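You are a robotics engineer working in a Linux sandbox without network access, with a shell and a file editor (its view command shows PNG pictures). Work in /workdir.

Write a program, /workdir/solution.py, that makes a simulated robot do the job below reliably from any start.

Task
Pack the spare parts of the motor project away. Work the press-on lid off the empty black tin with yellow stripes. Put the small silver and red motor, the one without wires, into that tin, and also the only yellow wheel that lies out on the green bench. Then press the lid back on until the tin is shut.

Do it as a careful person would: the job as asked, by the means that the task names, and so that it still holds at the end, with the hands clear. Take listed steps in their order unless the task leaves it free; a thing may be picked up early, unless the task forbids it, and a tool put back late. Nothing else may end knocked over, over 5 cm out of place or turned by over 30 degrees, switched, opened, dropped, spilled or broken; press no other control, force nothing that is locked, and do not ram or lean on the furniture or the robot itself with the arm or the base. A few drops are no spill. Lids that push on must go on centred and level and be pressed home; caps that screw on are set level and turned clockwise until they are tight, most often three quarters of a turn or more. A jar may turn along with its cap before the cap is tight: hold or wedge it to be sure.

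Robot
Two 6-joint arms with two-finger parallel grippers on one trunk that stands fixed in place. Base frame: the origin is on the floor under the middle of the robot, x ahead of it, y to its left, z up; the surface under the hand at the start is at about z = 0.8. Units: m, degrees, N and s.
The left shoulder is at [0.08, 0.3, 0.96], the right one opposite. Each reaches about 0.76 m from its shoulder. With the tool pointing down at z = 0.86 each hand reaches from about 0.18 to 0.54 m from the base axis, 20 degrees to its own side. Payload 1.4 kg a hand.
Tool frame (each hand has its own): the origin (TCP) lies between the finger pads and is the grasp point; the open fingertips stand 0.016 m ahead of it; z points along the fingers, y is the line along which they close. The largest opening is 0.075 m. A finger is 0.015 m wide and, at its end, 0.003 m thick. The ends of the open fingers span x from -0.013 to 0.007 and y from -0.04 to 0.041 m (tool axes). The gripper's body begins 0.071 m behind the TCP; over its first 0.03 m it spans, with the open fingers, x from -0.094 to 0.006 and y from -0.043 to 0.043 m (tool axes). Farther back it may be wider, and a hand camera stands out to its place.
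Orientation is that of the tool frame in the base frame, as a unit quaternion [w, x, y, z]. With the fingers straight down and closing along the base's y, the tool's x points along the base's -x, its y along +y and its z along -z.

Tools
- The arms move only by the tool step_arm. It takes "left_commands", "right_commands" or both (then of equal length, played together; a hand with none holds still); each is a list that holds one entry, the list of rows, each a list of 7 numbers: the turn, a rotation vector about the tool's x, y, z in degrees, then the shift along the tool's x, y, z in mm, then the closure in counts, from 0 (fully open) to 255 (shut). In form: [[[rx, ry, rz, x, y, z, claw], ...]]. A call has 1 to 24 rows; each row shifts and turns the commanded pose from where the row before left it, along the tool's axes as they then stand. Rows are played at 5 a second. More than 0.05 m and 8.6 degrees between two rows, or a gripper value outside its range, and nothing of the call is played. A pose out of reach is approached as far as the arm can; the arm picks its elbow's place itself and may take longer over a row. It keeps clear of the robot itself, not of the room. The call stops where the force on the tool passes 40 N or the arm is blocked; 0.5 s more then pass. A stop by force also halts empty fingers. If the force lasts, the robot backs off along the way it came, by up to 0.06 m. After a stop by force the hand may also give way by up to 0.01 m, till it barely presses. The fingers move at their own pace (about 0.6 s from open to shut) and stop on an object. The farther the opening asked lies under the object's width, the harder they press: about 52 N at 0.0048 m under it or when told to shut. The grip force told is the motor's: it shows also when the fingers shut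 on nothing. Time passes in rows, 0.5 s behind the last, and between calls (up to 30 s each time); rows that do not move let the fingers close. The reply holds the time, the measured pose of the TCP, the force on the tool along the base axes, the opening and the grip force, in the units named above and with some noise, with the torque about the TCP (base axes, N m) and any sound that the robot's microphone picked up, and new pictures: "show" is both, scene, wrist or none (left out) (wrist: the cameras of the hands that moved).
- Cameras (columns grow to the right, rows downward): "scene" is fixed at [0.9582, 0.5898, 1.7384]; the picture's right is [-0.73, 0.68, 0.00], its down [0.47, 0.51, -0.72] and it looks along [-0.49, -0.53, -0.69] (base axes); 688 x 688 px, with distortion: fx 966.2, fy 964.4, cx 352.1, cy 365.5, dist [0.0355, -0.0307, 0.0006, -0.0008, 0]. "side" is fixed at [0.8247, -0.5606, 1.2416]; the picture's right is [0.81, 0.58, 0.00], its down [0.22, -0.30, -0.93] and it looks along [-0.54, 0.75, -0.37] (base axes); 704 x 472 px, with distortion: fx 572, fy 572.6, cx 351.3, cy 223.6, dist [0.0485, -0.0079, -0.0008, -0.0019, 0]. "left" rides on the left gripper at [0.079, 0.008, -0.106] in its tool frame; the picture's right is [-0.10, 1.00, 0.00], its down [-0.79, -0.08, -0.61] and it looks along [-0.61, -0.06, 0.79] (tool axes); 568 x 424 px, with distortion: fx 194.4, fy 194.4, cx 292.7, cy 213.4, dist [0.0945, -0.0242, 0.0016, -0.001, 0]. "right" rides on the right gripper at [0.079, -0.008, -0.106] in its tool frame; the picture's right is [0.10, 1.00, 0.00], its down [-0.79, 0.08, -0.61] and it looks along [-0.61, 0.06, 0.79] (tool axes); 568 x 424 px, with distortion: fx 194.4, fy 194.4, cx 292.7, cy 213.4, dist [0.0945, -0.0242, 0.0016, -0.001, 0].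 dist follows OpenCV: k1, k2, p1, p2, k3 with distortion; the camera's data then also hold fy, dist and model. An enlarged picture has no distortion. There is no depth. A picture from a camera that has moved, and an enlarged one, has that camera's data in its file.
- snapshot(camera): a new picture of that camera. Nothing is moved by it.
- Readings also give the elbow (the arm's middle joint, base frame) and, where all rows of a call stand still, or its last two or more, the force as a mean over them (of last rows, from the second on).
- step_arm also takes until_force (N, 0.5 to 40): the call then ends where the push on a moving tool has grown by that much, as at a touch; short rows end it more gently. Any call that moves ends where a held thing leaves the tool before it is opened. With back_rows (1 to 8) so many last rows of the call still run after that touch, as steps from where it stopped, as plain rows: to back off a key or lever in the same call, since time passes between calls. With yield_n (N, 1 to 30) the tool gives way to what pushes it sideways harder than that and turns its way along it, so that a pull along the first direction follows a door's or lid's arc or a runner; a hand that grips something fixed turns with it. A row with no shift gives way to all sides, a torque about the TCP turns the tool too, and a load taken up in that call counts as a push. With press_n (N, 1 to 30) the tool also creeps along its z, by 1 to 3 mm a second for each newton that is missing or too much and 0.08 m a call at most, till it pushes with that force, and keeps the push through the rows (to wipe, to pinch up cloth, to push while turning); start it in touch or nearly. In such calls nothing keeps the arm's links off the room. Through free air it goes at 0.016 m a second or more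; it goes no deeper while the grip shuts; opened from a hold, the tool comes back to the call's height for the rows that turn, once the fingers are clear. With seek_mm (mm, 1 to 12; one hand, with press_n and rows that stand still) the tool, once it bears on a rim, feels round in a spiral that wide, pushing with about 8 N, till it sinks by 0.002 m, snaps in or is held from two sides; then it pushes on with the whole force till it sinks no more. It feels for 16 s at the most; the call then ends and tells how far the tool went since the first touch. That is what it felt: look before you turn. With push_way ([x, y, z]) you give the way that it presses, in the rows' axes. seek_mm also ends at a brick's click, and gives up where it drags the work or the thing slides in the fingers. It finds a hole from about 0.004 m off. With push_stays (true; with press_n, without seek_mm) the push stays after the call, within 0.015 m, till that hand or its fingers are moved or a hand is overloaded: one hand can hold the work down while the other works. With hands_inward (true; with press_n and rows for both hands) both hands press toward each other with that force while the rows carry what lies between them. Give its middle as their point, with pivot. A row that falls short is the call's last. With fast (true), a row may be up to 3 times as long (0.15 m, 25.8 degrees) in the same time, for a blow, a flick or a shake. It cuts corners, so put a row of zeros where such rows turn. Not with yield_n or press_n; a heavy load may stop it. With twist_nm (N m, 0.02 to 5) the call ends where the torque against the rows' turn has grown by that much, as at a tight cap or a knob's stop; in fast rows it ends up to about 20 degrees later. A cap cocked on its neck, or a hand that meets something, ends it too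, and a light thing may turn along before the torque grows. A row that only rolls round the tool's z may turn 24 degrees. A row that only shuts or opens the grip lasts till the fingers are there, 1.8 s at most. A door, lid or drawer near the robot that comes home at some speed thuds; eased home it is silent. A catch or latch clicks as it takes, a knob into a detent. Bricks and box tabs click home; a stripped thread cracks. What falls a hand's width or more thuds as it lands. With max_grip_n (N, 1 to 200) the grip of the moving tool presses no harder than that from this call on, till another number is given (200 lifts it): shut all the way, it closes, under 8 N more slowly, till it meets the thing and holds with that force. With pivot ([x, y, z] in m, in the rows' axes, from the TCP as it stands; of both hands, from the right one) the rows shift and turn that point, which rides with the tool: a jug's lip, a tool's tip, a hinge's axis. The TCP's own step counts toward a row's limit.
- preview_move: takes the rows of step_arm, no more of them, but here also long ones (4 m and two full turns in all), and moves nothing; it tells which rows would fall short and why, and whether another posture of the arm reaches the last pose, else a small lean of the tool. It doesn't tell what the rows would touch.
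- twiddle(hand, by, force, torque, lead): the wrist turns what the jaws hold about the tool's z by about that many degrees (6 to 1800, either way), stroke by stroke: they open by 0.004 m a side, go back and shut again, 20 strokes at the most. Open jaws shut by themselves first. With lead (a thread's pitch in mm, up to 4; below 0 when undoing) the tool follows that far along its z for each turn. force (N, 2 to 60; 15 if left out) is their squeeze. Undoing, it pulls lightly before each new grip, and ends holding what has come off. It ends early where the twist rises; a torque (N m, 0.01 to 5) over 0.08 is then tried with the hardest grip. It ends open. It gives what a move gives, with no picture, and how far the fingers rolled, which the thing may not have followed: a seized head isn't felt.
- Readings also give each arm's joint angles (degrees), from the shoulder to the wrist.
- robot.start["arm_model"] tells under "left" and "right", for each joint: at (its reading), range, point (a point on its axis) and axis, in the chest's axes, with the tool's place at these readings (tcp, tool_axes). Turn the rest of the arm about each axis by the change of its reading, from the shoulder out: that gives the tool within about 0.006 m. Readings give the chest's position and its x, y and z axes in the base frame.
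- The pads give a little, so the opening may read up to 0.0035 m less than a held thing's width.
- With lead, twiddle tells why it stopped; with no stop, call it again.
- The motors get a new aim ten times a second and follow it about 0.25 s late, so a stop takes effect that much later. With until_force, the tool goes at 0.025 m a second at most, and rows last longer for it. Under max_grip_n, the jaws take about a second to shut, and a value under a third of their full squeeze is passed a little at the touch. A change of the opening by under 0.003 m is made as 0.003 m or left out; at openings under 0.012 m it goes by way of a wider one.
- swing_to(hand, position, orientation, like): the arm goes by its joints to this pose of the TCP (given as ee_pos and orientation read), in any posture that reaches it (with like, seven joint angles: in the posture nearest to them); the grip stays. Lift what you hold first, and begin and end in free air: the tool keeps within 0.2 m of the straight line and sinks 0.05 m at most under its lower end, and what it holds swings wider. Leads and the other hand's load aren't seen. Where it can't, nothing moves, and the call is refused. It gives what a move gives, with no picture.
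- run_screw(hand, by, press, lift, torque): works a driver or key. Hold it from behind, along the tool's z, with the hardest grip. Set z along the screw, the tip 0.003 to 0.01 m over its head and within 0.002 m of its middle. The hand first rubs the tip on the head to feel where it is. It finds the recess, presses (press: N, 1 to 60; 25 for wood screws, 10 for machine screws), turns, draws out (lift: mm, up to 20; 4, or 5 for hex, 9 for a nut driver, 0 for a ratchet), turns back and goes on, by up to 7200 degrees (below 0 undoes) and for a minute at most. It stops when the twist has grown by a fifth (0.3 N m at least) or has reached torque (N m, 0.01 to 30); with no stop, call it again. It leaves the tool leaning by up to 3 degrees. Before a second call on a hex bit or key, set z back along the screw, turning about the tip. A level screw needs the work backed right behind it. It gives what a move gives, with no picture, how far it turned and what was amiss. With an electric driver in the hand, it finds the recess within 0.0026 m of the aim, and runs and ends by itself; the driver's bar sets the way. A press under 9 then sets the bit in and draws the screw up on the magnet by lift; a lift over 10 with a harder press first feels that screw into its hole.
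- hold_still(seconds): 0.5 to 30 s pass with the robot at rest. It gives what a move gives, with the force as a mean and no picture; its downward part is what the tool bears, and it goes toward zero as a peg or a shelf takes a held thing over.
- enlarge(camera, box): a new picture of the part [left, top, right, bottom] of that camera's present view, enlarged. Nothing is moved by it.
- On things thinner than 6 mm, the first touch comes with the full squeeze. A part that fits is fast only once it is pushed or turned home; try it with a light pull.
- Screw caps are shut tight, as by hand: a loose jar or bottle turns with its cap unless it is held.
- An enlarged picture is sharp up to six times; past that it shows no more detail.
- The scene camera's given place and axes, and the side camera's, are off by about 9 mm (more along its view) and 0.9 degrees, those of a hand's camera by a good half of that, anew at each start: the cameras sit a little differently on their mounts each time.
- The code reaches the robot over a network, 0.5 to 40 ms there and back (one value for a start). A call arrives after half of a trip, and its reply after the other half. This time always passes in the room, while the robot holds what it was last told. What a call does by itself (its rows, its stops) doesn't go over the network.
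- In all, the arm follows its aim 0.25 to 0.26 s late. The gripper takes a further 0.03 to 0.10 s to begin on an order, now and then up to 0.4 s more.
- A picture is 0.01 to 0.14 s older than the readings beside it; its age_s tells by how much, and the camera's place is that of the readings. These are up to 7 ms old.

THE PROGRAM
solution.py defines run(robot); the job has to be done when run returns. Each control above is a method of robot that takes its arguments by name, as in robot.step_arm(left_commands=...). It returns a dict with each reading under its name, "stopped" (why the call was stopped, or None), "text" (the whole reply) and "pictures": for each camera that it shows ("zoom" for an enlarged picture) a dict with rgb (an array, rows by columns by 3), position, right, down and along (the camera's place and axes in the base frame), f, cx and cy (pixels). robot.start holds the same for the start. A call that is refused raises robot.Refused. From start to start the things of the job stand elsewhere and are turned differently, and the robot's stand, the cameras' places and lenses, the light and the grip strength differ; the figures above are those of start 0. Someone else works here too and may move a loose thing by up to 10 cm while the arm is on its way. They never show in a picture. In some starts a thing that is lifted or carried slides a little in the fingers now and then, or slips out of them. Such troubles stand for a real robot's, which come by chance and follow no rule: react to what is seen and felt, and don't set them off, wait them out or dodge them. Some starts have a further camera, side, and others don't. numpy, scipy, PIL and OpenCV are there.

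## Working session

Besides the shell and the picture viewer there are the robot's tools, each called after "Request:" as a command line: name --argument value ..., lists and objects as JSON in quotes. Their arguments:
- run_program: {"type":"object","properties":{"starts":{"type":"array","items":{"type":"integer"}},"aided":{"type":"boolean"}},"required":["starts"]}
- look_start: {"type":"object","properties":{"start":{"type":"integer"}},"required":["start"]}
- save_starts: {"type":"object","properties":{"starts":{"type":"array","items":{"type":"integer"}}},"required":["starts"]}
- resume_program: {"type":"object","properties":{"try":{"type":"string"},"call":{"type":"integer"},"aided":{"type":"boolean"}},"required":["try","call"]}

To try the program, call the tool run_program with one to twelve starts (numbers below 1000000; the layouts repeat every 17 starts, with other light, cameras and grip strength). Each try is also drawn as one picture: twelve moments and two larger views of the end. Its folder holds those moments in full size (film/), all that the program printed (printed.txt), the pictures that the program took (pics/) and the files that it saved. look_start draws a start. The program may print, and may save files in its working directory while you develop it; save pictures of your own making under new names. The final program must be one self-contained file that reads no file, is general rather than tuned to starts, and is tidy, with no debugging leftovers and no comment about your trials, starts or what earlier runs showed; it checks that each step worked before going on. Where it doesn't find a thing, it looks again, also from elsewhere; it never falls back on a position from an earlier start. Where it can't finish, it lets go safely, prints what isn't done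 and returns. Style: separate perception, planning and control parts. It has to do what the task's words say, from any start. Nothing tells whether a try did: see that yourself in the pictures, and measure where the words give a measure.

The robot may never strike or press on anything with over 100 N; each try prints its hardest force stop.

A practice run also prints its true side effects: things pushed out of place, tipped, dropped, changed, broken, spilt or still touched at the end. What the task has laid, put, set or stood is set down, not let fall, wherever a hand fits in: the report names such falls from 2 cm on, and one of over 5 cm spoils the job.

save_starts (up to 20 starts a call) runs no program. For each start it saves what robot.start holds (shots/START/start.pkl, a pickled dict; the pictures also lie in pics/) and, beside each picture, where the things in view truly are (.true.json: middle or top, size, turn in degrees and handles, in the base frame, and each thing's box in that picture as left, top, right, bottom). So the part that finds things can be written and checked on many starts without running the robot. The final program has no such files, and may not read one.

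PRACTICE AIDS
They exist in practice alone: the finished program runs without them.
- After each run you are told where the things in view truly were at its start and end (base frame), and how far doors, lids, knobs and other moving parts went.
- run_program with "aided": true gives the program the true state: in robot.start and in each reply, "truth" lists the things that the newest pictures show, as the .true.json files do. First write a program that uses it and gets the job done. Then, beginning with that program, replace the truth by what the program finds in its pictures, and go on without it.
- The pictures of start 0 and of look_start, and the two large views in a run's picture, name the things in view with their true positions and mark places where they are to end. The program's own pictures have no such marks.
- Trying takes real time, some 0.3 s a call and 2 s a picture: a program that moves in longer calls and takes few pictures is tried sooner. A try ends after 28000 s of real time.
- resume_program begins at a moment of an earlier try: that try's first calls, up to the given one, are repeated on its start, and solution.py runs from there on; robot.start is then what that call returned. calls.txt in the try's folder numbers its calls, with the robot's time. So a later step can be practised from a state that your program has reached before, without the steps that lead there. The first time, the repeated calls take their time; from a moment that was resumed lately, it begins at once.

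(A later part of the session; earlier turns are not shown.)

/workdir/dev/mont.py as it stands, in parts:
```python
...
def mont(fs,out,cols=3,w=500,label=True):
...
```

View /tmp/a.png

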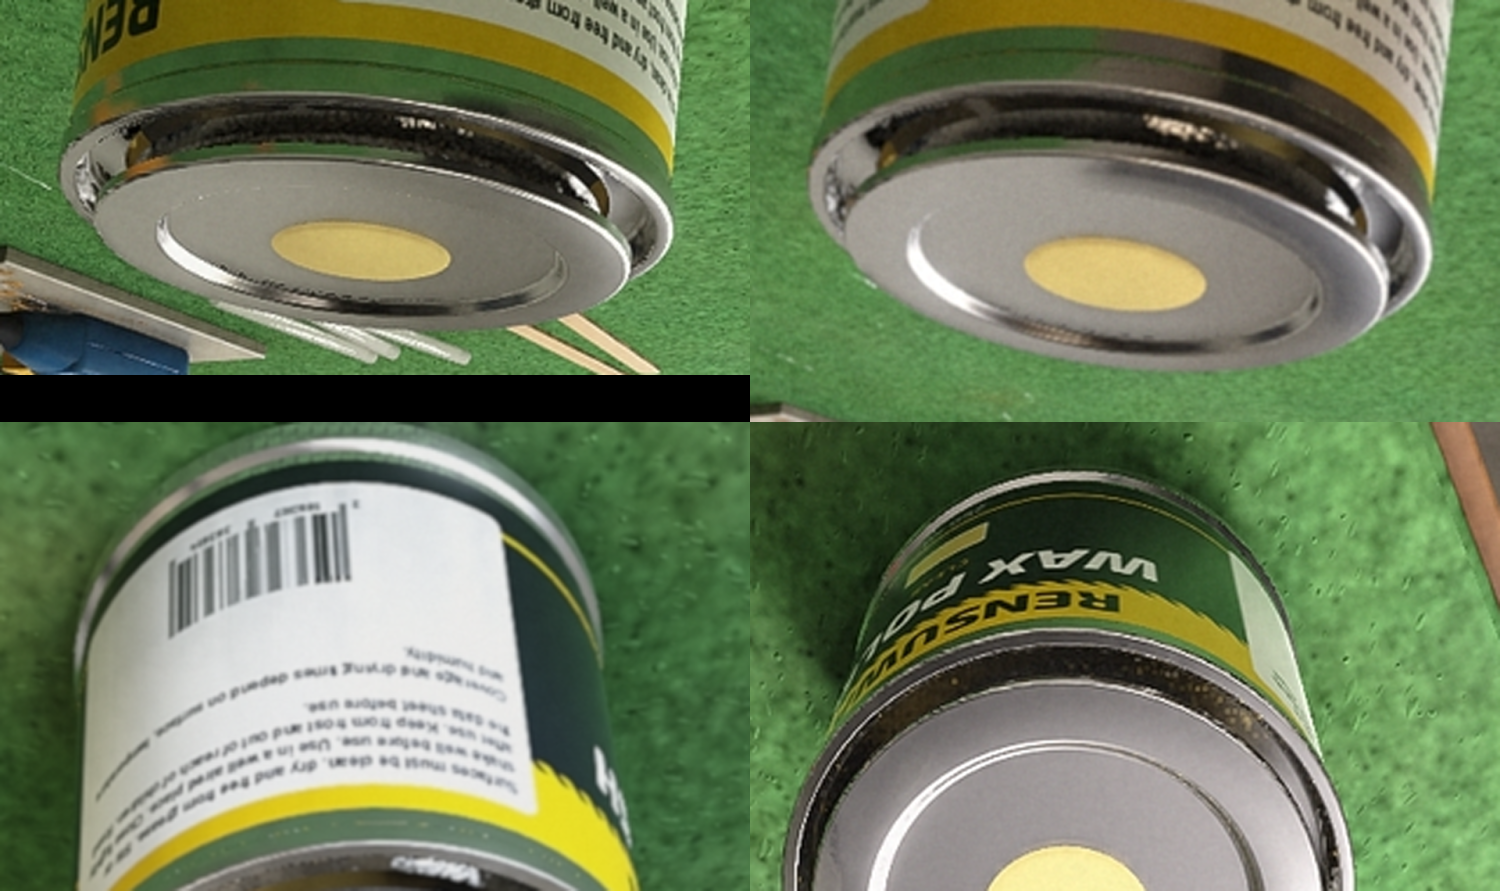

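```bash
cd /workdir; cat > dev/p0.py <<'E'
import itertools
from dataclasses import dataclass

import cv2
import numpy as np
from scipy.ndimage import gaussian_filter1d, map_coordinates
from scipy.spatial.transform import Rotation

MM = 1e-3
UP = np.array([0.0, 0.0, 1.0])
E
cat > dev/p1.py <<'E'


def unit(v):
    v = np.asarray(v, float)
    return v / np.linalg.norm(v, axis=-1, keepdims=True)


def turn(vector):
    return Rotation.from_rotvec(vector).as_matrix()


def turn_vector(matrix):
    return Rotation.from_matrix(matrix).as_rotvec()


def upright(axis):
    """The smallest rotation that takes the vertical to `axis`."""
    cross = np.cross(UP, unit(axis))
    sine = np.linalg.norm(cross)
    return np.eye(3) if sine < 1e-9 else turn(cross / sine * np.arctan2(sine, unit(axis)[2]))


def heading(yaw):
    return np.array([np.cos(np.radians(yaw)), np.sin(np.radians(yaw)), 0.0])


@dataclass
class Pose:
    p: np.ndarray
    R: np.ndarray

    def __matmul__(self, other):
        return Pose(self.p + self.R @ other.p, self.R @ other.R)

    def inverse(self):
        return Pose(-self.R.T @ self.p, self.R.T)

    def apply(self, points):
        return np.asarray(points, float) @ self.R.T + self.p

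    def moved(self, shift=(0, 0, 0), spin=(0, 0, 0)):
        return Pose(self.p + np.asarray(shift, float), turn(spin) @ self.R)

    @property
    def axis(self):
        return self.R[:, 2]

    @property
    def lean(self):
        return np.degrees(np.arccos(np.clip(self.R[2, 2], -1, 1)))


IDENTITY = Pose(np.zeros(3), np.eye(3))
E
cat > dev/p2.py <<'E'


class View:
    """One picture with its camera. `mount` corrects the camera's given pose."""

    def __init__(self, picture, mount=IDENTITY):
        axes = np.column_stack([picture["right"], picture["down"], picture["along"]])
        self.pose = Pose(np.array(picture["position"], float), Rotation.from_matrix(axes).as_matrix()) @ mount
        self.focal = np.array([picture["f"], picture.get("fy", picture["f"])])
        self.centre = np.array([picture["cx"], picture["cy"]])
        self.dist = np.asarray(picture.get("dist", np.zeros(5)), float)
        self.rgb = picture["rgb"]
        self.size = np.array(self.rgb.shape[1::-1])
        self.hidden = np.zeros(self.rgb.shape[:2], np.uint8)
        red, green, blue = cv2.split(cv2.GaussianBlur(self.rgb.astype(np.float32), (0, 0), 0.8))
        total = red + green + blue + 45
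        self.maps = {
            "bench": np.clip((green - np.maximum(red, blue)) / total, 0, 0.2) / 0.2,
            "yellow": (red - blue) / 100,
            "light": total / 500,
        }

    def depth(self, points):
        return (np.asarray(points, float) - self.pose.p) @ self.pose.axis

    def project(self, points):
        local = (np.asarray(points, float) - self.pose.p) @ self.pose.R
        depth = np.maximum(local[..., 2], 1e-3)
        x, y = local[..., 0] / depth, local[..., 1] / depth
        k1, k2, p1, p2, _ = self.dist
        r2 = np.minimum(x * x + y * y, 4.0)
        k = 1 + k1 * r2 + k2 * r2 * r2
        bent = [x * k + 2 * p1 * x * y + p2 * (r2 + 2 * x * x), y * k + p1 * (r2 + 2 * y * y) + 2 * p2 * x * y]
        return np.stack(bent, -1) * self.focal + self.centre

    def ray(self, pixels):
        """Directions in the base frame, scaled to unit depth."""
        flat = (np.asarray(pixels, float).reshape(-1, 1, 2) - self.centre) / self.focal
        xy = cv2.undistortPoints(flat, np.eye(3), self.dist).reshape(np.shape(pixels))
        return np.concatenate([xy, np.ones_like(xy[..., :1])], -1) @ self.pose.R.T

    def on_plane(self, pixels, point, normal=UP):
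        rays = self.ray(pixels)
        return self.pose.p + rays * ((point - self.pose.p) @ normal / (rays @ normal))[..., None]

    def scale(self, point):
        """Pixels per metre at a point."""
        return self.focal[0] / self.depth(point)

    def shows(self, pixels, margin=2):
        inside = np.all((pixels > margin) & (pixels < self.size - 1 - margin), -1)
        column, row = np.moveaxis(np.clip(pixels, 0, self.size - 1).astype(int), -1, 0)
        return inside & (self.hidden[row, column] == 0)

    def sample(self, name, pixels):
        return map_coordinates(self.maps[name], [pixels[..., 1], pixels[..., 0]], order=1, mode="nearest")

    def hide(self, solids, margin=0.0):
        """Leave out the pixels that these convex solids may cover."""
        for corners in solids:
            corners = corners[self.depth(corners) > 0.01]
            if len(corners) > 2:
                hull = cv2.convexHull(np.clip(self.project(corners), -2e4, 2e4).astype(np.int32))
                cv2.fillConvexPoly(self.hidden, hull, 1)
                width = min(2 * margin * self.scale(corners.mean(0)), 200)
                cv2.polylines(self.hidden, [hull], True, 1, max(1, int(width)))


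@dataclass
class Edge:
    """A model edge: points, their tangents, and the way in which the named map rises (or falls) across it."""
    name: str
    points: np.ndarray
    tangents: np.ndarray
    rising: np.ndarray
    channel: str
    weight: float = 1.0


@dataclass
class Fit:
    pose: Pose
    support: dict

    def share(self, *names):
        """The share of these edges' points that were found where the model has them."""
        found = np.concatenate([self.support.get(name, np.zeros(0)) for name in names])
        return found.mean() if len(found) >= 8 else 0.0


def find_edge(view, pose, edge, reach):
    """Search across a model edge; gives its points, their image normals, where they were found, and how clearly."""
    points = pose.apply(edge.points)
    pixels = view.project(points)
    along = unit(view.project(pose.apply(edge.points + edge.tangents * 1e-4)) - pixels + 1e-12)
    normals = along[:, ::-1] * [1, -1]
    side = np.sum(normals * (view.project(pose.apply(edge.points + edge.rising * 1e-4)) - pixels), 1)
    normals *= np.where(side < 0, -1, 1)[:, None]
    keep = view.shows(pixels)
    pixels, normals, along = pixels[keep], normals[keep], along[keep]
    steps = np.arange(-int(reach) - 4, int(reach) + 4.1, 0.5)
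    line = pixels[:, None] + steps[None, :, None] * normals[:, None]
    profile = np.mean([view.sample(edge.channel, line + k * along[:, None]) for k in (-1.5, 0, 1.5)], 0)
    slope = gaussian_filter1d(profile, 2.0, axis=1, order=1, mode="nearest") * 2
    score = slope * view.shows(line) * np.exp(-0.5 * (steps / (reach + 1)) ** 2) * (np.abs(steps) <= reach)
    rows, best = np.arange(len(pixels)), np.clip(score.argmax(1), 1, len(steps) - 2)
    before, peak, after = (slope[rows, best + k] for k in (-1, 0, 1))
    fine = np.clip(0.5 * (before - after) / np.minimum(before - 2 * peak + after, -1e-9), -1, 1)
    found = pixels + (steps[best] + 0.5 * fine)[:, None] * normals
    clarity = np.clip(peak / 0.05 - 0.3, 0, 1) * (score[rows, best] > 0)
    return edge.points[keep], normals, found, clarity


def fit_model(view, model, guess, slack, reaches=(14, 8, 4, 2.5)):
    """Fit a rigid edge model. `slack` is how far the pose may leave the guess: three shifts and three turns."""
    state, nudges, support = np.zeros(6), np.eye(6) * 1e-5, {}
    for reach in reaches:
        pose = guess.moved(state[:3], state[3:])
        edges = [e for e in model(pose.inverse().apply(view.pose.p)) if len(e.points)]
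        matches = [find_edge(view, pose, e, reach) for e in edges]
        if sum(len(m[0]) for m in matches) < 12:
            return Fit(pose, {})
        points, normals, found, clarity = (np.concatenate(part) for part in zip(*matches))
        trust = clarity * np.concatenate([np.full(len(m[0]), e.weight) for e, m in zip(edges, matches)])

        def misfit(x):
            return np.sum((view.project(guess.moved(x[:3], x[3:]).apply(points)) - found) * normals, 1)

        for spread in np.geomspace(reach, max(reach / 4, 0.6), 5):
            error = misfit(state)
            jacobian = np.column_stack([(misfit(state + d) - error) / 1e-5 for d in nudges])
            weights = trust / (1 + (error / spread) ** 2) ** 2 / (spread + 1) ** 2
            prior = 1 / np.square(slack)
            normal_matrix = jacobian.T @ (jacobian * weights[:, None]) + np.diag(prior)
            state -= np.linalg.solve(normal_matrix, jacobian.T @ (weights * error) + prior * state)
        good = (np.abs(misfit(state)) < 1.3) & (clarity > 0.2)
        parts = np.split(good, np.cumsum([len(m[0]) for m in matches])[:-1])
        support = {e.name: part for e, part in zip(edges, parts)}
    return Fit(guess.moved(state[:3], state[3:]), support)


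def circle(name, size, channel, radial, axial=0.0, count=90, weight=1.0):
    """A level circle of (radius, height) in mm; the map rises `radial` outward and `axial` upward."""
    out = np.array([heading(a) for a in np.arange(count) * 360 / count])
    return Edge(name, (out * size[0] + UP * size[1]) * MM, np.cross(UP, out), out * radial + UP * axial, channel, weight)


def in_sight(edge, eye, cylinders):
    """The part of an edge that no upright cylinder (radius, bottom, top in mm) hides from the eye."""
    keep = np.ones(len(edge.points), bool)
    way = eye - edge.points
    for radius, bottom, top in np.array(cylinders) * MM:
        ends = np.sort((np.array([bottom, top]) - edge.points[:, 2:]) / (way[:, 2:] + 1e-12), 1)
        low, high = np.clip(ends, 0, 1).T
        nearest = -np.sum(edge.points[:, :2] * way[:, :2], 1) / np.sum(way[:, :2] ** 2, 1)
        passing = edge.points[:, :2] + np.clip(nearest, low, high)[:, None] * way[:, :2]
        keep &= (high <= low) | (np.linalg.norm(passing, axis=1) > radius)
    return Edge(edge.name, edge.points[keep], edge.tangents[keep], edge.rising[keep], edge.channel, edge.weight)


def flanks(eye, radius, heights):
    """The two straight outlines of an upright cylinder."""
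    distance = np.hypot(*eye[:2]) / MM
    spread = np.degrees(np.arccos(min(radius / distance, 1.0)))
    towards = np.degrees(np.arctan2(eye[1], eye[0]))
    out = np.array([heading(towards + s * spread) for s in (-1, 1) for _ in heights])
    points = (out * radius + np.outer(np.tile(heights, 2), UP)) * MM
    return Edge("flank", points, np.tile(UP, (len(out), 1)), out, "bench", 0.5)


SHAPE = dict(dot=[10.7, 73.0], lid=[31.8, 74.3], rim=[36.2, 70.3], band=[35.4, 62.5], foot=[36.2, 3.0], flank=[35.4, 0])


def tin_model(with_lid):
    def model(eye):
        S = SHAPE
        body, lid = (35.0, 0, 69.5), (32.5, 71.5, 75.0)
        collar = (37.5, 67.0, 71.0)
        edges = [
            in_sight(circle("rim", S["rim"], "bench", 1, count=120), eye, [lid] if with_lid else [(0, 0, 0)]),
            in_sight(circle("band", S["band"], "yellow", 0, -1), eye, [body, collar]),
            in_sight(circle("foot", S["foot"], "bench", 1, weight=0.5), eye, [(35.6, 4, 69), collar]),
            in_sight(flanks(eye, S["flank"][0], np.arange(10, 60, 2.0)), eye, [collar]),
        ]
        if with_lid:
            edge = circle("lid", S["lid"], "bench", 1)
            beyond = eye + (edge.points - eye) * ((0.070 - eye[2]) / (edge.points[:, 2:] - eye[2]))
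            clear = np.linalg.norm(beyond[:, :2], axis=1) > 0.0372
            edges += [circle("dot", S["dot"], "yellow", -1, count=60, weight=2.0),
                      Edge("lid", edge.points[clear], edge.tangents[clear], edge.rising[clear], "bench")]
        return edges
    return model


FINGER = dict(thick=2.45, slope=0.18, apex=15.6)


def finger_model(width):
    def model(_eye):
        back = np.arange(2.0, 20.0, 0.75)
        F = FINGER
        edges = []
        for name, side in (("minus", -1), ("plus", 1)):
            outer = np.column_stack([np.full(len(back), 6.0), side * (width / MM / 2 + F["thick"] + F["slope"] * back), 16 - back])
            edges.append(Edge(name, outer * MM, np.tile([0, side * F["slope"], -1.0], (len(back), 1)),
                              np.tile([0, side, 0.0], (len(back), 1)), "bench"))
            apex = np.array([[6.0, side * (width / MM / 2 + y), F["apex"]] for y in np.linspace(1.3, 1.9, 8)])
            edges.append(Edge(name + " tip", apex * MM, np.tile([0, 1.0, 0], (8, 1)), np.tile(UP, (8, 1)), "bench"))
        return edges
    return model


def find_fingertips(view, tool, width):
    """The tool's true pose as this hand's camera sees it, or None."""
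    model, scale = finger_model(width), view.scale(tool.p)
    grid = np.stack(np.meshgrid(*[np.arange(-45, 46)] * 2), -1).reshape(-1, 2)
    rays = []
    for side in (-1, 1):
        y = side * (width / MM / 2 + np.array([1.6, 2.0, 2.4, 2.8, 3.5, 1.6, 3.8, 4.4, 5.0, 6.2, -1.0]))
        z = [14.8, 13.0, 10.0, 6.0, 0.0, 17.2, 15.0, 11.0, 7.0, 0.0, 16.5]
        probes = view.project(tool.apply(np.column_stack([np.full(11, 6.0), y, z]) * MM))
        bench = np.minimum(view.sample("bench", probes[None] + grid[:, None]), 0.6)
        best = np.argmax(bench @ [-2, -1, -1, -1, -1, 2, 1, 1, 1, 0.5, 0.5])
        rays.append(unit(view.ray(probes[0] + grid[best])))
    across = tool.R[:, 1]
    feet = [ray / np.linalg.norm(ray - across * (ray @ across)) for ray in rays]
    distance = (width + 3.2 * MM) / max((feet[1] - feet[0]) @ across, 1e-3)
    middle = view.pose.p + distance * (feet[0] + feet[1]) / 2
    guess = Pose(middle - tool.R @ np.array([6.0, 0, 14.8]) * MM, tool.R)
    fit = fit_model(view, model, guess, [0.01] * 3 + [0.005] * 3, (7, 4, 2.5))
    trusted = all(fit.share(name) > 0.6 for name in ("minus", "plus", "minus tip", "plus tip"))
    return fit if trusted and np.linalg.norm(fit.pose.p - tool.p) < 0.02 else None
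E
cat > dev/t_fing2.py <<'E'
import pickle
for f in ('p0','p1','p2'): exec(open(f'/workdir/dev/{f}.py').read())
np.set_printoptions(precision=2,suppress=True)
D=[]
for s in (0,3,6,7,13,14):
    d=pickle.load(open(f'/workdir/runs/007_start{s}/data.pkl','rb'))
    for x in d['shots']:
        if x['tag'][0]=='f':
            v=View(x['zoom']); tool=Pose(*x['pose']); f=find_fingertips(v,tool,x['w'])
            if f is None: print(s,x['h'],None); continue
            e=tool.inverse()@f.pose
            print(s,x['h'],x['w'],e.p*1000,np.degrees(turn_vector(e.R)),[round(f.share(k),2) for k in f.support])
            D.append(e.p*1000)
print(np.mean(D[::2],0),np.mean(D[1::2],0))
E
python3 dev/t_fing2.py
```

```text
0 left None
0 left 0.0166 [ 0.29  0.98 -2.42] [-0.03 -0.02  0.06] [np.float64(1.0), np.float64(1.0), np.float64(1.0), np.float64(1.0)]
0 right 0.0749 [ 0.49  7.36 -1.96] [-0.01  0.04  0.09] [np.float64(1.0), np.float64(1.0), np.float64(1.0), np.float64(1.0)]
0 right 0.0158 [ 2.08  7.12 -4.66] [0.05 0.01 0.01] [np.float64(1.0), np.float64(1.0), np.float64(1.0), np.float64(1.0)]
3 left 0.0749 [-3.42  0.61 -1.09] [-0.17  0.01  0.26] [np.float64(1.0), np.float64(1.0), np.float64(1.0), np.float64(1.0)]
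3 left 0.0166 [-3.36  0.84 -1.25] [-0.07 -0.    0.06] [np.float64(1.0), np.float64(1.0), np.float64(1.0), np.float64(1.0)]
3 right 0.0749 [ 0.13  0.83 -8.38] [ 0.03  0.02 -0.01] [np.float64(1.0), np.float64(1.0), np.float64(1.0), np.float64(1.0)]
3 right 0.0163 [ 0.89  0.67 -9.49] [-0.01  0.02 -0.  ] [np.float64(1.0), np.float64(1.0), np.float64(1.0), np.float64(1.0)]
6 left 0.075 [-5.33 -4.39  4.57] [-0.12 -0.03  0.24] [np.float64(1.0), np.float64(1.0), np.float64(1.0), np.float64(1.0)]
6 left 0.016 [-4.29 -4.07  2.83] [-0.01 -0.01  0.04] [np.float64(1.0), np.float64(1.0), np.float64(1.0), np.float64(1.0)]
6 right 0.075 [-4.02 -5.94  6.95] [-0.12 -0.01  0.25] [np.float64(1.0), np.float64(1.0), np.float64(1.0), np.float64(1.0)]
6 right 0.0166 [-3.07 -5.94  5.42] [-0.01 -0.01  0.06] [np.float64(1.0), np.float64(1.0), np.float64(1.0), np.float64(1.0)]
7 left 0.0749 [ 1.84  0.32 -6.8 ] [-0.11  0.01  0.24] [np.float64(1.0), np.float64(1.0), np.float64(1.0), np.float64(1.0)]
7 left 0.0158 [ 3.    0.59 -8.65] [ 0.06  0.02 -0.02] [np.float64(1.0), np.float64(1.0), np.float64(1.0), np.float64(1.0)]
7 right 0.0749 [ 3.63  2.97 -1.75] [ 0.15 -0.01 -0.27] [np.float64(1.0), np.float64(1.0), np.float64(1.0), np.float64(1.0)]
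7 right 0.0158 [ 5.28  2.6  -4.58] [ 0.07 -0.01 -0.04] [np.float64(1.0), np.float64(1.0), np.float64(1.0), np.float64(1.0)]
13 left 0.075 [-0.04  1.87 -4.51] [ 0.03 -0.04 -0.02] [np.float64(1.0), np.float64(1.0), np.float64(1.0), np.float64(1.0)]
13 left 0.016 [ 0.64  1.94 -5.66] [ 0.03 -0.02 -0.04] [np.float64(0.92), np.float64(1.0), np.float64(1.0), np.float64(1.0)]
13 right None
13 right 0.0165 [ 3.94  2.42 -9.1 ] [-0.14  0.01  0.06] [np.float64(1.0), np.float64(1.0), np.float64(1.0), np.float64(1.0)]
14 left 0.0749 [-6.34  0.44  8.85] [-0.05 -0.03  0.1 ] [np.float64(1.0), np.float64(1.0), np.float64(1.0), np.float64(1.0)]
14 left 0.0167 [-5.84  0.49  7.95] [ 0.01 -0.02 -0.01] [np.float64(1.0), np.float64(1.0), np.float64(1.0), np.float64(1.0)]
14 right 0.0749 [-5.39  1.93 -2.69] [-0.12 -0.04  0.18] [np.float64(1.0), np.float64(1.0), np.float64(1.0), np.float64(1.0)]
14 right 0.016 [-4.19  1.6  -4.62] [-0.06 -0.02  0.05] [np.float64(1.0), np.float64(1.0), np.float64(1.0), np.float64(1.0)]
[-0.93  0.64 -2.03] [-1.17  0.74 -1.7 ]
```

```bash
cd /workdir; sed -i 's/thick=2.45/thick=2.67/' dev/p2.py; cat > dev/p3.py <<'E'


def blobs(mask, least=12):
    """The outer contours of a mask's patches, as float pixel arrays."""
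    contours, _ = cv2.findContours(mask.astype(np.uint8), cv2.RETR_EXTERNAL, cv2.CHAIN_APPROX_NONE)
    return [c[:, 0].astype(np.float32) for c in contours if len(c) >= 8 and cv2.contourArea(c) >= least]


def colours(view):
    """Masks of the yellow and of the red pixels."""
    hue, saturation, value = cv2.split(cv2.cvtColor(cv2.GaussianBlur(view.rgb, (0, 0), 0.7), cv2.COLOR_RGB2HSV))
    yellow = (hue >= 14) & (hue <= 34) & (saturation > 55) & (value > 70)
    red = ((hue <= 7) | (hue >= 168)) & (saturation > 95) & (value > 55)
    return yellow, red


def discs(view, mask, radius):
    """The middles of level discs of this radius that would look like the mask's round patches."""
    found = []
    for contour in blobs(mask, 25):
        middle = view.pose.p + view.ray(contour.mean(0)) * 0.1
        flat = view.on_plane(contour, middle)[:, :2].astype(np.float32)
        if view.ray(contour)[:, 2].max() > -0.1:
            continue
        centre, axes, _ = cv2.fitEllipse(flat * 1000)
        filled = cv2.contourArea(flat * 1000) / (np.pi / 4 * axes[0] * axes[1] + 1e-9)
        if min(axes) > 0.7 * max(axes) and 0.9 < filled < 1.1:
            seen = np.array([centre[0] * MM, centre[1] * MM, middle[2]])
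            across = unit(np.cross(UP, seen - view.pose.p) + 1e-9)[:2]
            breadth = np.ptp(flat @ across) + 0.5 / view.scale(middle)
            found.append(view.pose.p + (seen - view.pose.p) * 2 * radius / breadth)
    return found
E
cat > dev/vis.py <<'E'
def overlay(view,model,pose,z=1):
    im=np.ascontiguousarray(view.rgb[:,:,::-1]).copy(); im[view.hidden>0]//=2
    if z!=1: im=cv2.resize(im,None,fx=z,fy=z,interpolation=cv2.INTER_CUBIC)
    for e in model(pose.inverse().apply(view.pose.p)):
        if len(e.points):
            for u in view.project(pose.apply(e.points)):
                if np.abs(u).max()<5000: cv2.circle(im,tuple(int(round(a)) for a in (u+0.5)*z-0.5),1,(0,0,255),-1)
    return im
E
cat > dev/t_tin.py <<'E'
import pickle,sys,time
sys.path.insert(0,'/workdir/dev'); from mont import mont
for f in ('p0','p1','p2','p3','vis'): exec(open(f'/workdir/dev/{f}.py').read())
np.set_printoptions(precision=2,suppress=True,linewidth=200)
items=[]
for s in (0,3,6,7,13,14):
    d=pickle.load(open(f'/workdir/runs/007_start{s}/data.pkl','rb')); mount={}
    for x in d['shots']:
        tool=Pose(*x['pose'])
        if x['tag'][0]=='f' and x['h'] not in mount:
            v=View(x['zoom']); f=find_fingertips(v,tool,x['w'])
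            if f: mount[x['h']]=v.pose.inverse()@tool@f.pose.inverse()@v.pose
        if x['tag'] in 'abcd':
            v=View(x['zoom'],mount[x['h']]); T=np.array([*d['T'][:2],0.8])
            c=discs(v,colours(v)[0],SHAPE['dot'][0]*MM); c=min(c,key=lambda p:np.linalg.norm(p-T-[0,0,.073]))
            g=Pose(c-UP*SHAPE['dot'][1]*MM,np.eye(3))
            items.append([s,x,v,T,g])
def runfit():
    for it in items:
        f=fit_model(it[2],tin_model(True),it[4],[0.02]*3+[0.07,0.07,1e-4],(20,12,7,4,2.5)); it[5:]=[f]
from scipy.optimize import least_squares
keys=[('dot',0),('dot',1),('lid',0),('lid',1),('band',0),('band',1),('foot',0),('foot',1),('flank',0)]
for rep in range(3):
    runfit()
    obs=[]
    for it in items:
        v,f=it[2],it[5]
        obs.append([(e.name,)+find_edge(v,f.pose,e,3) for e in tin_model(True)(f.pose.inverse().apply(v.pose.p)) if len(e.points)])
    def res_i(i,dk,x):
        v,f=items[i][2],items[i][5]; P=f.pose.moved(x[:3]*MM,[x[3]/57,x[4]/57,0]); out=[]
        for n,pts,nor,fo,cl in obs[i]:
            q=pts+unit(pts*[1,1,0])*dk.get((n,0),0)*MM+UP*dk.get((n,1),0)*MM
            out.append(np.sum((v.project(P.apply(q))-fo)*nor,1)*np.sqrt(cl))
        return np.concatenate(out)
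    n=len(keys); H=np.eye(n)*0.5; b=np.zeros(n)
    for i in range(len(items)):
        r0=res_i(i,{},np.zeros(5)); w=1/(1+(r0/0.8)**2)
        A=np.column_stack([(res_i(i,{k:0.01},np.zeros(5))-r0)/0.01 for k in keys]); B=np.column_stack([(res_i(i,{},e*0.01)-r0)/0.01 for e in np.eye(5)])
        Pm=np.diag(w)-(B*w[:,None])@np.linalg.solve(B.T@(B*w[:,None])+1e-3*np.eye(5),(B*w[:,None]).T)
        H+=A.T@Pm@A; b+=A.T@Pm@r0
    dx=-np.linalg.solve(H,b)*1.3
    for k,dv in zip(keys,dx): SHAPE[k[0]][k[1]]=round(float(SHAPE[k[0]][k[1]]+dv),2)
    print(SHAPE)
t=time.time();runfit();print((time.time()-t)/len(items))
ims=[]
for s,x,v,T,g,f in items:
    top=f.pose.apply([0,0,.073])
    print(s,x['h'][0],x['tag'],(top-T-[0,0,.073])*1000,np.degrees(turn_vector(f.pose.R))[:2],'init',(g.p+[0,0,.073]-top)*1000,' '.join('%s %.2f'%(k,f.share(k)) for k in f.support))
    ims.append(overlay(v,tin_model(True),f.pose))
mont([ims[i] for i in (1,2,3,4,11,12,25,26,27)],'/tmp/a.png',3,500)
E
python3 dev/t_tin.py
```

```text
Traceback (most recent call last):
  File "/workdir/dev/t_tin.py", line 15, in <module>
    c=discs(v,colours(v)[0],SHAPE['dot'][0]*MM); c=min(c,key=lambda p:np.linalg.norm(p-T-[0,0,.073]))
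                                                   ~~~^^^^^^^^^^^^^^^^^^^^^^^^^^^^^^^^^^^^^^^^^^^^^^^
ValueError: min() iterable argument is empty
```

View /tmp/a.png

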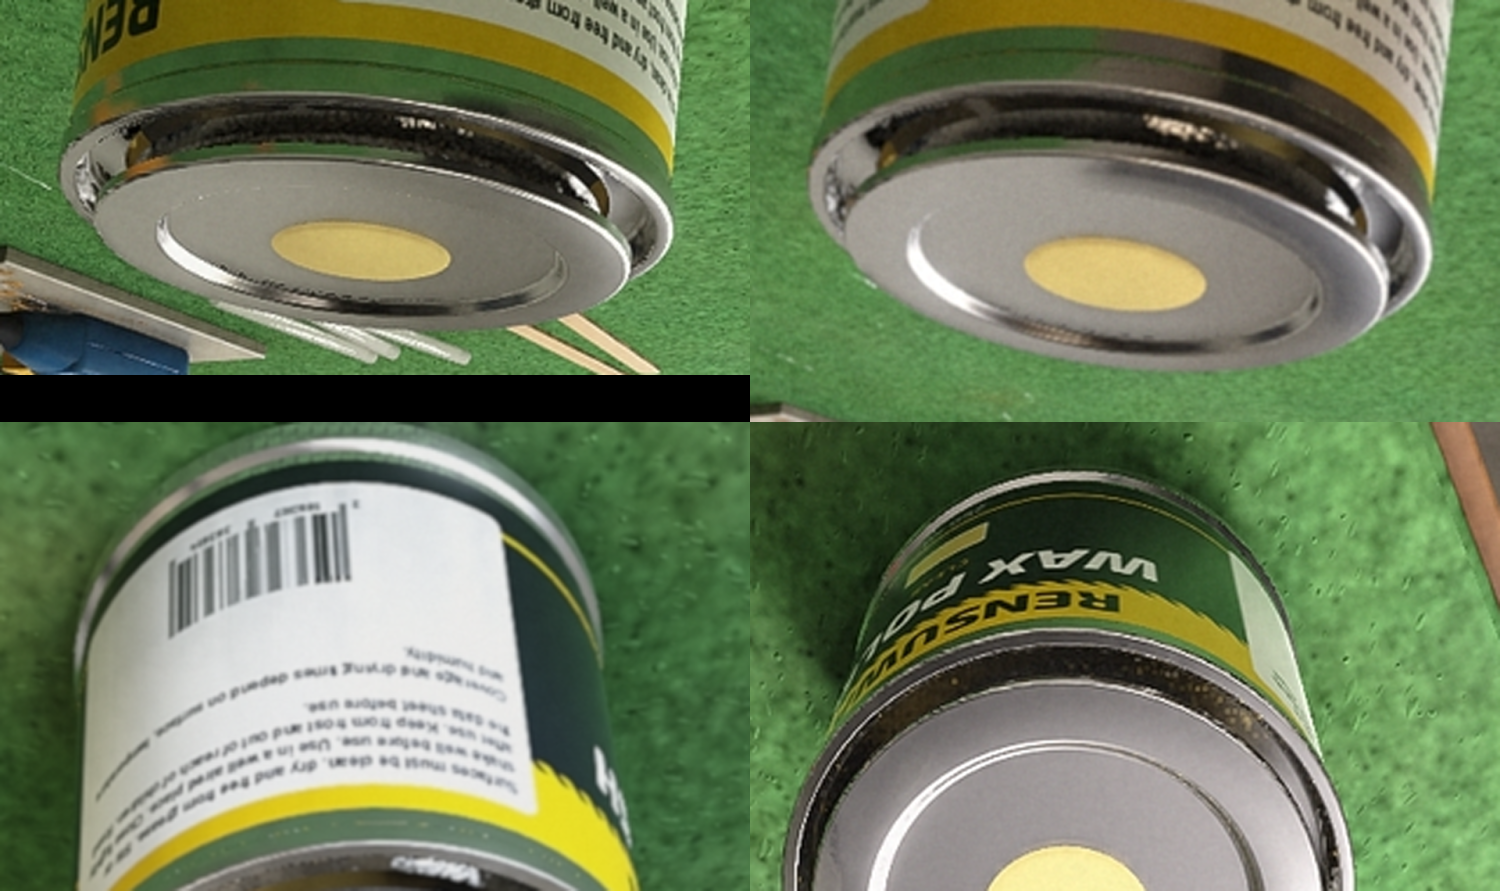

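```bash
cd /workdir; python3 - <<'E'
s=open('dev/p3.py').read()
a=s.index('def colours'); b=s.index('def discs')
s=s[:a]+'''def hsv(view):
    return cv2.split(cv2.cvtColor(cv2.GaussianBlur(view.rgb, (0, 0), 0.7), cv2.COLOR_RGB2HSV))


def yellow_patches(view):
    """Outlines of yellow patches, at several strengths since glare pales them."""
    hue, saturation, value = hsv(view)
    yellow = (hue >= 13) & (hue <= 37) & (value > 60)
    return [c for level in (35, 55, 80, 115) for c in blobs(yellow & (saturation > level), 25)]


'''+s[b:]
s=s.replace('def discs(view, mask, radius):','def discs(view, contours, radius):').replace("would look like the mask's round patches","would have these outlines").replace('for contour in blobs(mask, 25):','for contour in contours:')
open('dev/p3.py','w').write(s)
E
sed -i 's/colours(v)\[0\]/yellow_patches(v)/' dev/t_tin.py; python3 dev/t_tin.py
```

```text
{'dot': [10.87, 73.35], 'lid': [31.69, 74.51], 'rim': [36.2, 70.3], 'band': [34.39, 63.03], 'foot': [36.23, 3.48], 'flank': [35.57, 0]}
{'dot': [10.86, 73.32], 'lid': [31.75, 74.45], 'rim': [36.2, 70.3], 'band': [34.39, 63.03], 'foot': [36.28, 4.24], 'flank': [35.6, 0]}
{'dot': [10.86, 73.32], 'lid': [31.72, 74.47], 'rim': [36.2, 70.3], 'band': [34.39, 63.03], 'foot': [36.32, 4.92], 'flank': [35.61, 0]}
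0.038647246360778806
0 l a [-5.39  8.58 -4.05] [0.01 3.12] init [ 6.3  -5.41 -7.24] rim 1.00 foot 0.87 flank 0.69 dot 1.00 lid 1.00
0 l b [-0.59  7.98  1.64] [0.7  3.43] init [-0.34 -1.51  2.66] rim 1.00 foot 0.95 flank 0.82 dot 1.00
0 l c [0.29 6.51 1.3 ] [0.5  4.16] init [ 0.37  0.78 -4.91] rim 1.00 dot 1.00
0 r a [-3.5   9.03 11.17] [ 3.43 -0.55] init [ 1.93  2.16 -1.79] rim 1.00 foot 0.98 flank 0.75 dot 1.00 lid 0.74
0 r d [-2.49  5.56 11.38] [ 2.88 -1.25] init [0.16 0.36 0.15] rim 0.71 foot 0.98 flank 0.76 dot 1.00 lid 1.00
3 l a [-1.4   1.02  3.65] [ 1.82 -1.19] init [ 6.34 -2.61 -5.12] rim 0.96 foot 0.91 flank 1.00 dot 1.00 lid 0.78
3 l b [-1.57 -4.99  3.22] [ 0.34 -0.42] init [-0.11 -0.47  0.93] rim 0.93 foot 0.66 flank 0.73 dot 1.00
3 l c [-1.61 -3.55  2.58] [ 0.42 -1.06] init [ 0.19  0.32 -2.94] rim 1.00 dot 1.00
3 r a [-3.33 -4.92  4.43] [0.61 1.58] init [ 2.66  3.39 -2.92] rim 1.00 foot 1.00 flank 0.81 dot 1.00 lid 0.78
3 r d [-2.27 -2.09  1.76] [0.9  1.82] init [ 5.02  6.55 -2.6 ] rim 0.81 foot 0.94 flank 0.74 dot 1.00 lid 0.60
6 l a [-7.02 -5.29 11.54] [-5.96  1.22] init [-3.19  4.67  4.11] rim 0.97 foot 0.91 flank 1.00 dot 1.00 lid 1.00
6 l b [ 3.89 -8.76  9.47] [-3.63 -0.7 ] init [-0.61 -1.22  2.28] rim 0.91 foot 0.46 flank 0.82 dot 1.00
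6 l c [ 5.03 -4.79 13.25] [-3.   1.5] init [-0.74 -0.17  5.27] rim 1.00 dot 1.00
6 r a [ -4.24 -11.22  -4.9 ] [-1.79  2.4 ] init [ 1.75  1.37 -1.75] rim 0.92 foot 0.92 flank 0.90 dot 1.00 lid 1.00
6 r d [ 0.66 -8.84 -7.99] [-2.72  1.86] init [-2.04 -0.4   1.06] rim 0.68 foot 0.88 flank 0.66 dot 1.00 lid 0.52
7 l a [-1.11  2.45  2.47] [0.  0.1] init [-0.8   0.71  1.11] rim 0.97 foot 0.84 flank 0.50 dot 1.00 lid 0.82
7 l b [-0.03 -2.89  3.46] [ 0.45 -0.24] init [ 0.95  1.54 -3.14] rim 0.96 foot 0.92 flank 1.00 dot 1.00
7 l c [-0.3  -2.09  2.65] [0.74 0.65] init [-0.38 -0.5   4.72] rim 1.00 dot 1.00
7 r a [-4.63 11.44 13.92] [ 4.52 -1.36] init [ 4.65  4.96 -4.51] rim 0.96 foot 0.98 flank 1.00 dot 1.00 lid 1.00
7 r d [-7.73  9.11 15.86] [ 5.15 -1.07] init [-0.13  0.34  0.2 ] rim 0.77 foot 1.00 flank 1.00 dot 1.00 lid 1.00
13 l a [-1.27  2.79  3.03] [ 0.17 -0.22] init [-1.14  1.05  1.41] rim 0.77 foot 0.95 flank 0.94 dot 1.00 lid 1.00
13 l b [1.21 1.82 2.86] [ 1.34 -0.16] init [-0.31 -0.83  1.29] rim 0.89 foot 0.95 flank 0.89 dot 1.00
13 l c [0.53 2.85 0.85] [1.73 0.95] init [ 0.24  0.24 -1.98] rim 1.00 dot 1.00
13 r a [ -0.12 -10.82  -2.42] [0.34 3.24] init [ 6.1   7.04 -8.21] rim 0.77 foot 0.91 flank 1.00 dot 1.00 lid 1.00
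13 r d [ 1.47 -5.76 -6.16] [0.57 3.35] init [-0.48 -0.51  0.45] rim 0.67 foot 0.00 flank 1.00 dot 1.00 lid 0.98
14 l a [-6.79  0.4   1.87] [-2.88  1.62] init [-4.03  2.75  4.12] rim 0.76 foot 0.89 flank 0.73 dot 1.00 lid 1.00
14 l b [1.   0.62 3.58] [-1.    1.23] init [-0.51 -1.22  2.39] rim 1.00 foot 0.97 flank 0.78 dot 1.00
14 l c [2.29 2.13 5.62] [-0.42  2.86] init [-0.61 -0.67  5.8 ] rim 1.00 dot 1.00
14 r a [  2.46 -10.73  -2.08] [-0.74  1.6 ] init [-0.43 -0.8   1.01] rim 0.77 foot 1.00 flank 0.71 dot 1.00 lid 1.00
14 r d [ 7.37 -8.84 -6.9 ] [-1.19  0.79] init [ 0.6   0.63 -0.08] rim 0.66 foot 1.00 flank 0.68 dot 1.00 lid 1.00
```

```bash
cd /workdir; sed -i "s/('band',0),//; s/range(3)/range(7)/" dev/t_tin.py; sed -i 's/^SHAPE = .*/SHAPE = dict(dot=[10.86, 73.3], lid=[31.72, 74.47], rim=[36.2, 70.3], band=[35.55, 64.0], foot=[36.3, 4.5], flank=[35.55, 0])/' dev/p2.py; python3 dev/t_tin.py | cut -c1-150 | sed 's/init \[[^]]*\]//'
```

```text
{'dot': [10.86, 73.32], 'lid': [31.73, 74.46], 'rim': [36.2, 70.3], 'band': [35.55, 65.37], 'foot': [36.34, 4.96], 'flank': [35.61, 0]}
{'dot': [10.86, 73.32], 'lid': [31.69, 74.49], 'rim': [36.2, 70.3], 'band': [35.55, 65.09], 'foot': [36.33, 5.03], 'flank': [35.61, 0]}
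{'dot': [10.86, 73.32], 'lid': [31.69, 74.5], 'rim': [36.2, 70.3], 'band': [35.55, 65.12], 'foot': [36.33, 5.03], 'flank': [35.61, 0]}
{'dot': [10.86, 73.32], 'lid': [31.69, 74.5], 'rim': [36.2, 70.3], 'band': [35.55, 65.12], 'foot': [36.33, 5.03], 'flank': [35.61, 0]}
{'dot': [10.86, 73.32], 'lid': [31.69, 74.5], 'rim': [36.2, 70.3], 'band': [35.55, 65.12], 'foot': [36.33, 5.03], 'flank': [35.61, 0]}
{'dot': [10.86, 73.32], 'lid': [31.69, 74.5], 'rim': [36.2, 70.3], 'band': [35.55, 65.12], 'foot': [36.33, 5.03], 'flank': [35.61, 0]}
{'dot': [10.86, 73.32], 'lid': [31.69, 74.5], 'rim': [36.2, 70.3], 'band': [35.55, 65.12], 'foot': [36.33, 5.03], 'flank': [35.61, 0]}
0.039436936378479004
0 l a [-5.41  8.59 -4.03] [0.01 3.14]  rim 1.00 foot 0.87 flank 0.69 dot 1.00 lid 1.00
0 l b [-0.59  7.98  1.65] [0.69 3.44]  rim 1.00 foot 0.95 flank 0.82 dot 1.00
0 l c [0.29 6.51 1.31] [0.5  4.16]  rim 1.00 dot 1.00
0 r a [-3.53  9.   11.19] [ 3.41 -0.53]  rim 1.00 foot 0.98 flank 0.75 dot 1.00 lid 0.74
0 r d [-2.54  5.5  11.38] [ 2.88 -1.24]  rim 0.71 band 1.00 foot 0.98 flank 0.76 dot 1.00 lid 1.00
3 l a [-1.42  1.02  3.66] [ 1.82 -1.18]  rim 0.96 foot 0.91 flank 1.00 dot 1.00 lid 0.78
3 l b [-1.57 -4.99  3.21] [ 0.34 -0.42]  rim 0.93 foot 0.63 flank 0.73 dot 1.00
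3 l c [-1.61 -3.55  2.58] [ 0.43 -1.06]  rim 1.00 dot 1.00
3 r a [-3.35 -4.95  4.45] [0.59 1.6 ]  rim 1.00 foot 1.00 flank 0.85 dot 1.00 lid 0.78
3 r d [-2.29 -2.13  1.76] [0.94 1.81]  rim 0.82 band 1.00 foot 1.00 flank 0.74 dot 1.00 lid 0.62
6 l a [-7.03 -5.27 11.55] [-5.94  1.23]  rim 0.97 foot 0.89 flank 1.00 dot 1.00 lid 1.00
6 l b [ 3.89 -8.76  9.46] [-3.62 -0.7 ]  rim 0.91 foot 0.44 flank 0.82 dot 1.00
6 l c [ 5.03 -4.79 13.24] [-3.   1.5]  rim 1.00 dot 1.00
6 r a [ -4.24 -11.22  -4.9 ] [-1.79  2.4 ]  rim 0.92 foot 0.92 flank 0.90 dot 1.00 lid 1.00
6 r d [ 0.86 -8.84 -8.05] [-2.67  2.01]  rim 0.65 band 1.00 foot 0.88 flank 0.66 dot 1.00 lid 0.55
7 l a [-1.13  2.47  2.49] [0.02 0.12]  rim 0.97 foot 0.82 flank 0.50 dot 1.00 lid 0.82
7 l b [-0.03 -2.89  3.46] [ 0.45 -0.24]  rim 0.96 foot 0.92 flank 1.00 dot 1.00
7 l c [-0.3  -2.09  2.65] [0.74 0.65]  rim 1.00 dot 1.00
7 r a [-4.65 11.41 13.94] [ 4.5  -1.34]  rim 0.96 foot 0.98 flank 1.00 dot 1.00 lid 1.00
7 r d [-7.76  9.06 15.87] [ 5.15 -1.05]  rim 0.77 band 1.00 foot 1.00 flank 1.00 dot 1.00 lid 1.00
13 l a [-1.3   2.81  3.05] [ 0.19 -0.2 ]  rim 0.77 foot 0.95 flank 0.94 dot 1.00 lid 1.00
13 l b [1.21 1.82 2.86] [ 1.34 -0.17]  rim 0.89 foot 0.95 flank 0.89 dot 1.00
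13 l c [0.53 2.85 0.85] [1.73 0.95]  rim 1.00 dot 1.00
13 r a [ -0.12 -10.83  -2.42] [0.33 3.24]  rim 0.77 foot 0.91 flank 1.00 dot 1.00 lid 1.00
13 r d [ 1.48 -5.76 -6.17] [0.57 3.37]  rim 0.67 band 1.00 foot 0.00 flank 1.00 dot 1.00 lid 0.98
14 l a [-6.81  0.41  1.9 ] [-2.88  1.65]  rim 0.76 foot 0.91 flank 0.73 dot 1.00 lid 1.00
14 l b [1.   0.62 3.58] [-1.    1.23]  rim 1.00 foot 0.97 flank 0.78 dot 1.00
14 l c [2.29 2.13 5.62] [-0.42  2.85]  rim 1.00 dot 1.00
14 r a [  2.44 -10.76  -2.06] [-0.76  1.62]  rim 0.77 foot 1.00 flank 0.73 dot 1.00 lid 1.00
14 r d [ 7.38 -8.86 -6.9 ] [-1.17  0.81]  rim 0.66 band 1.00 foot 1.00 flank 0.68 dot 1.00 lid 1.00
```

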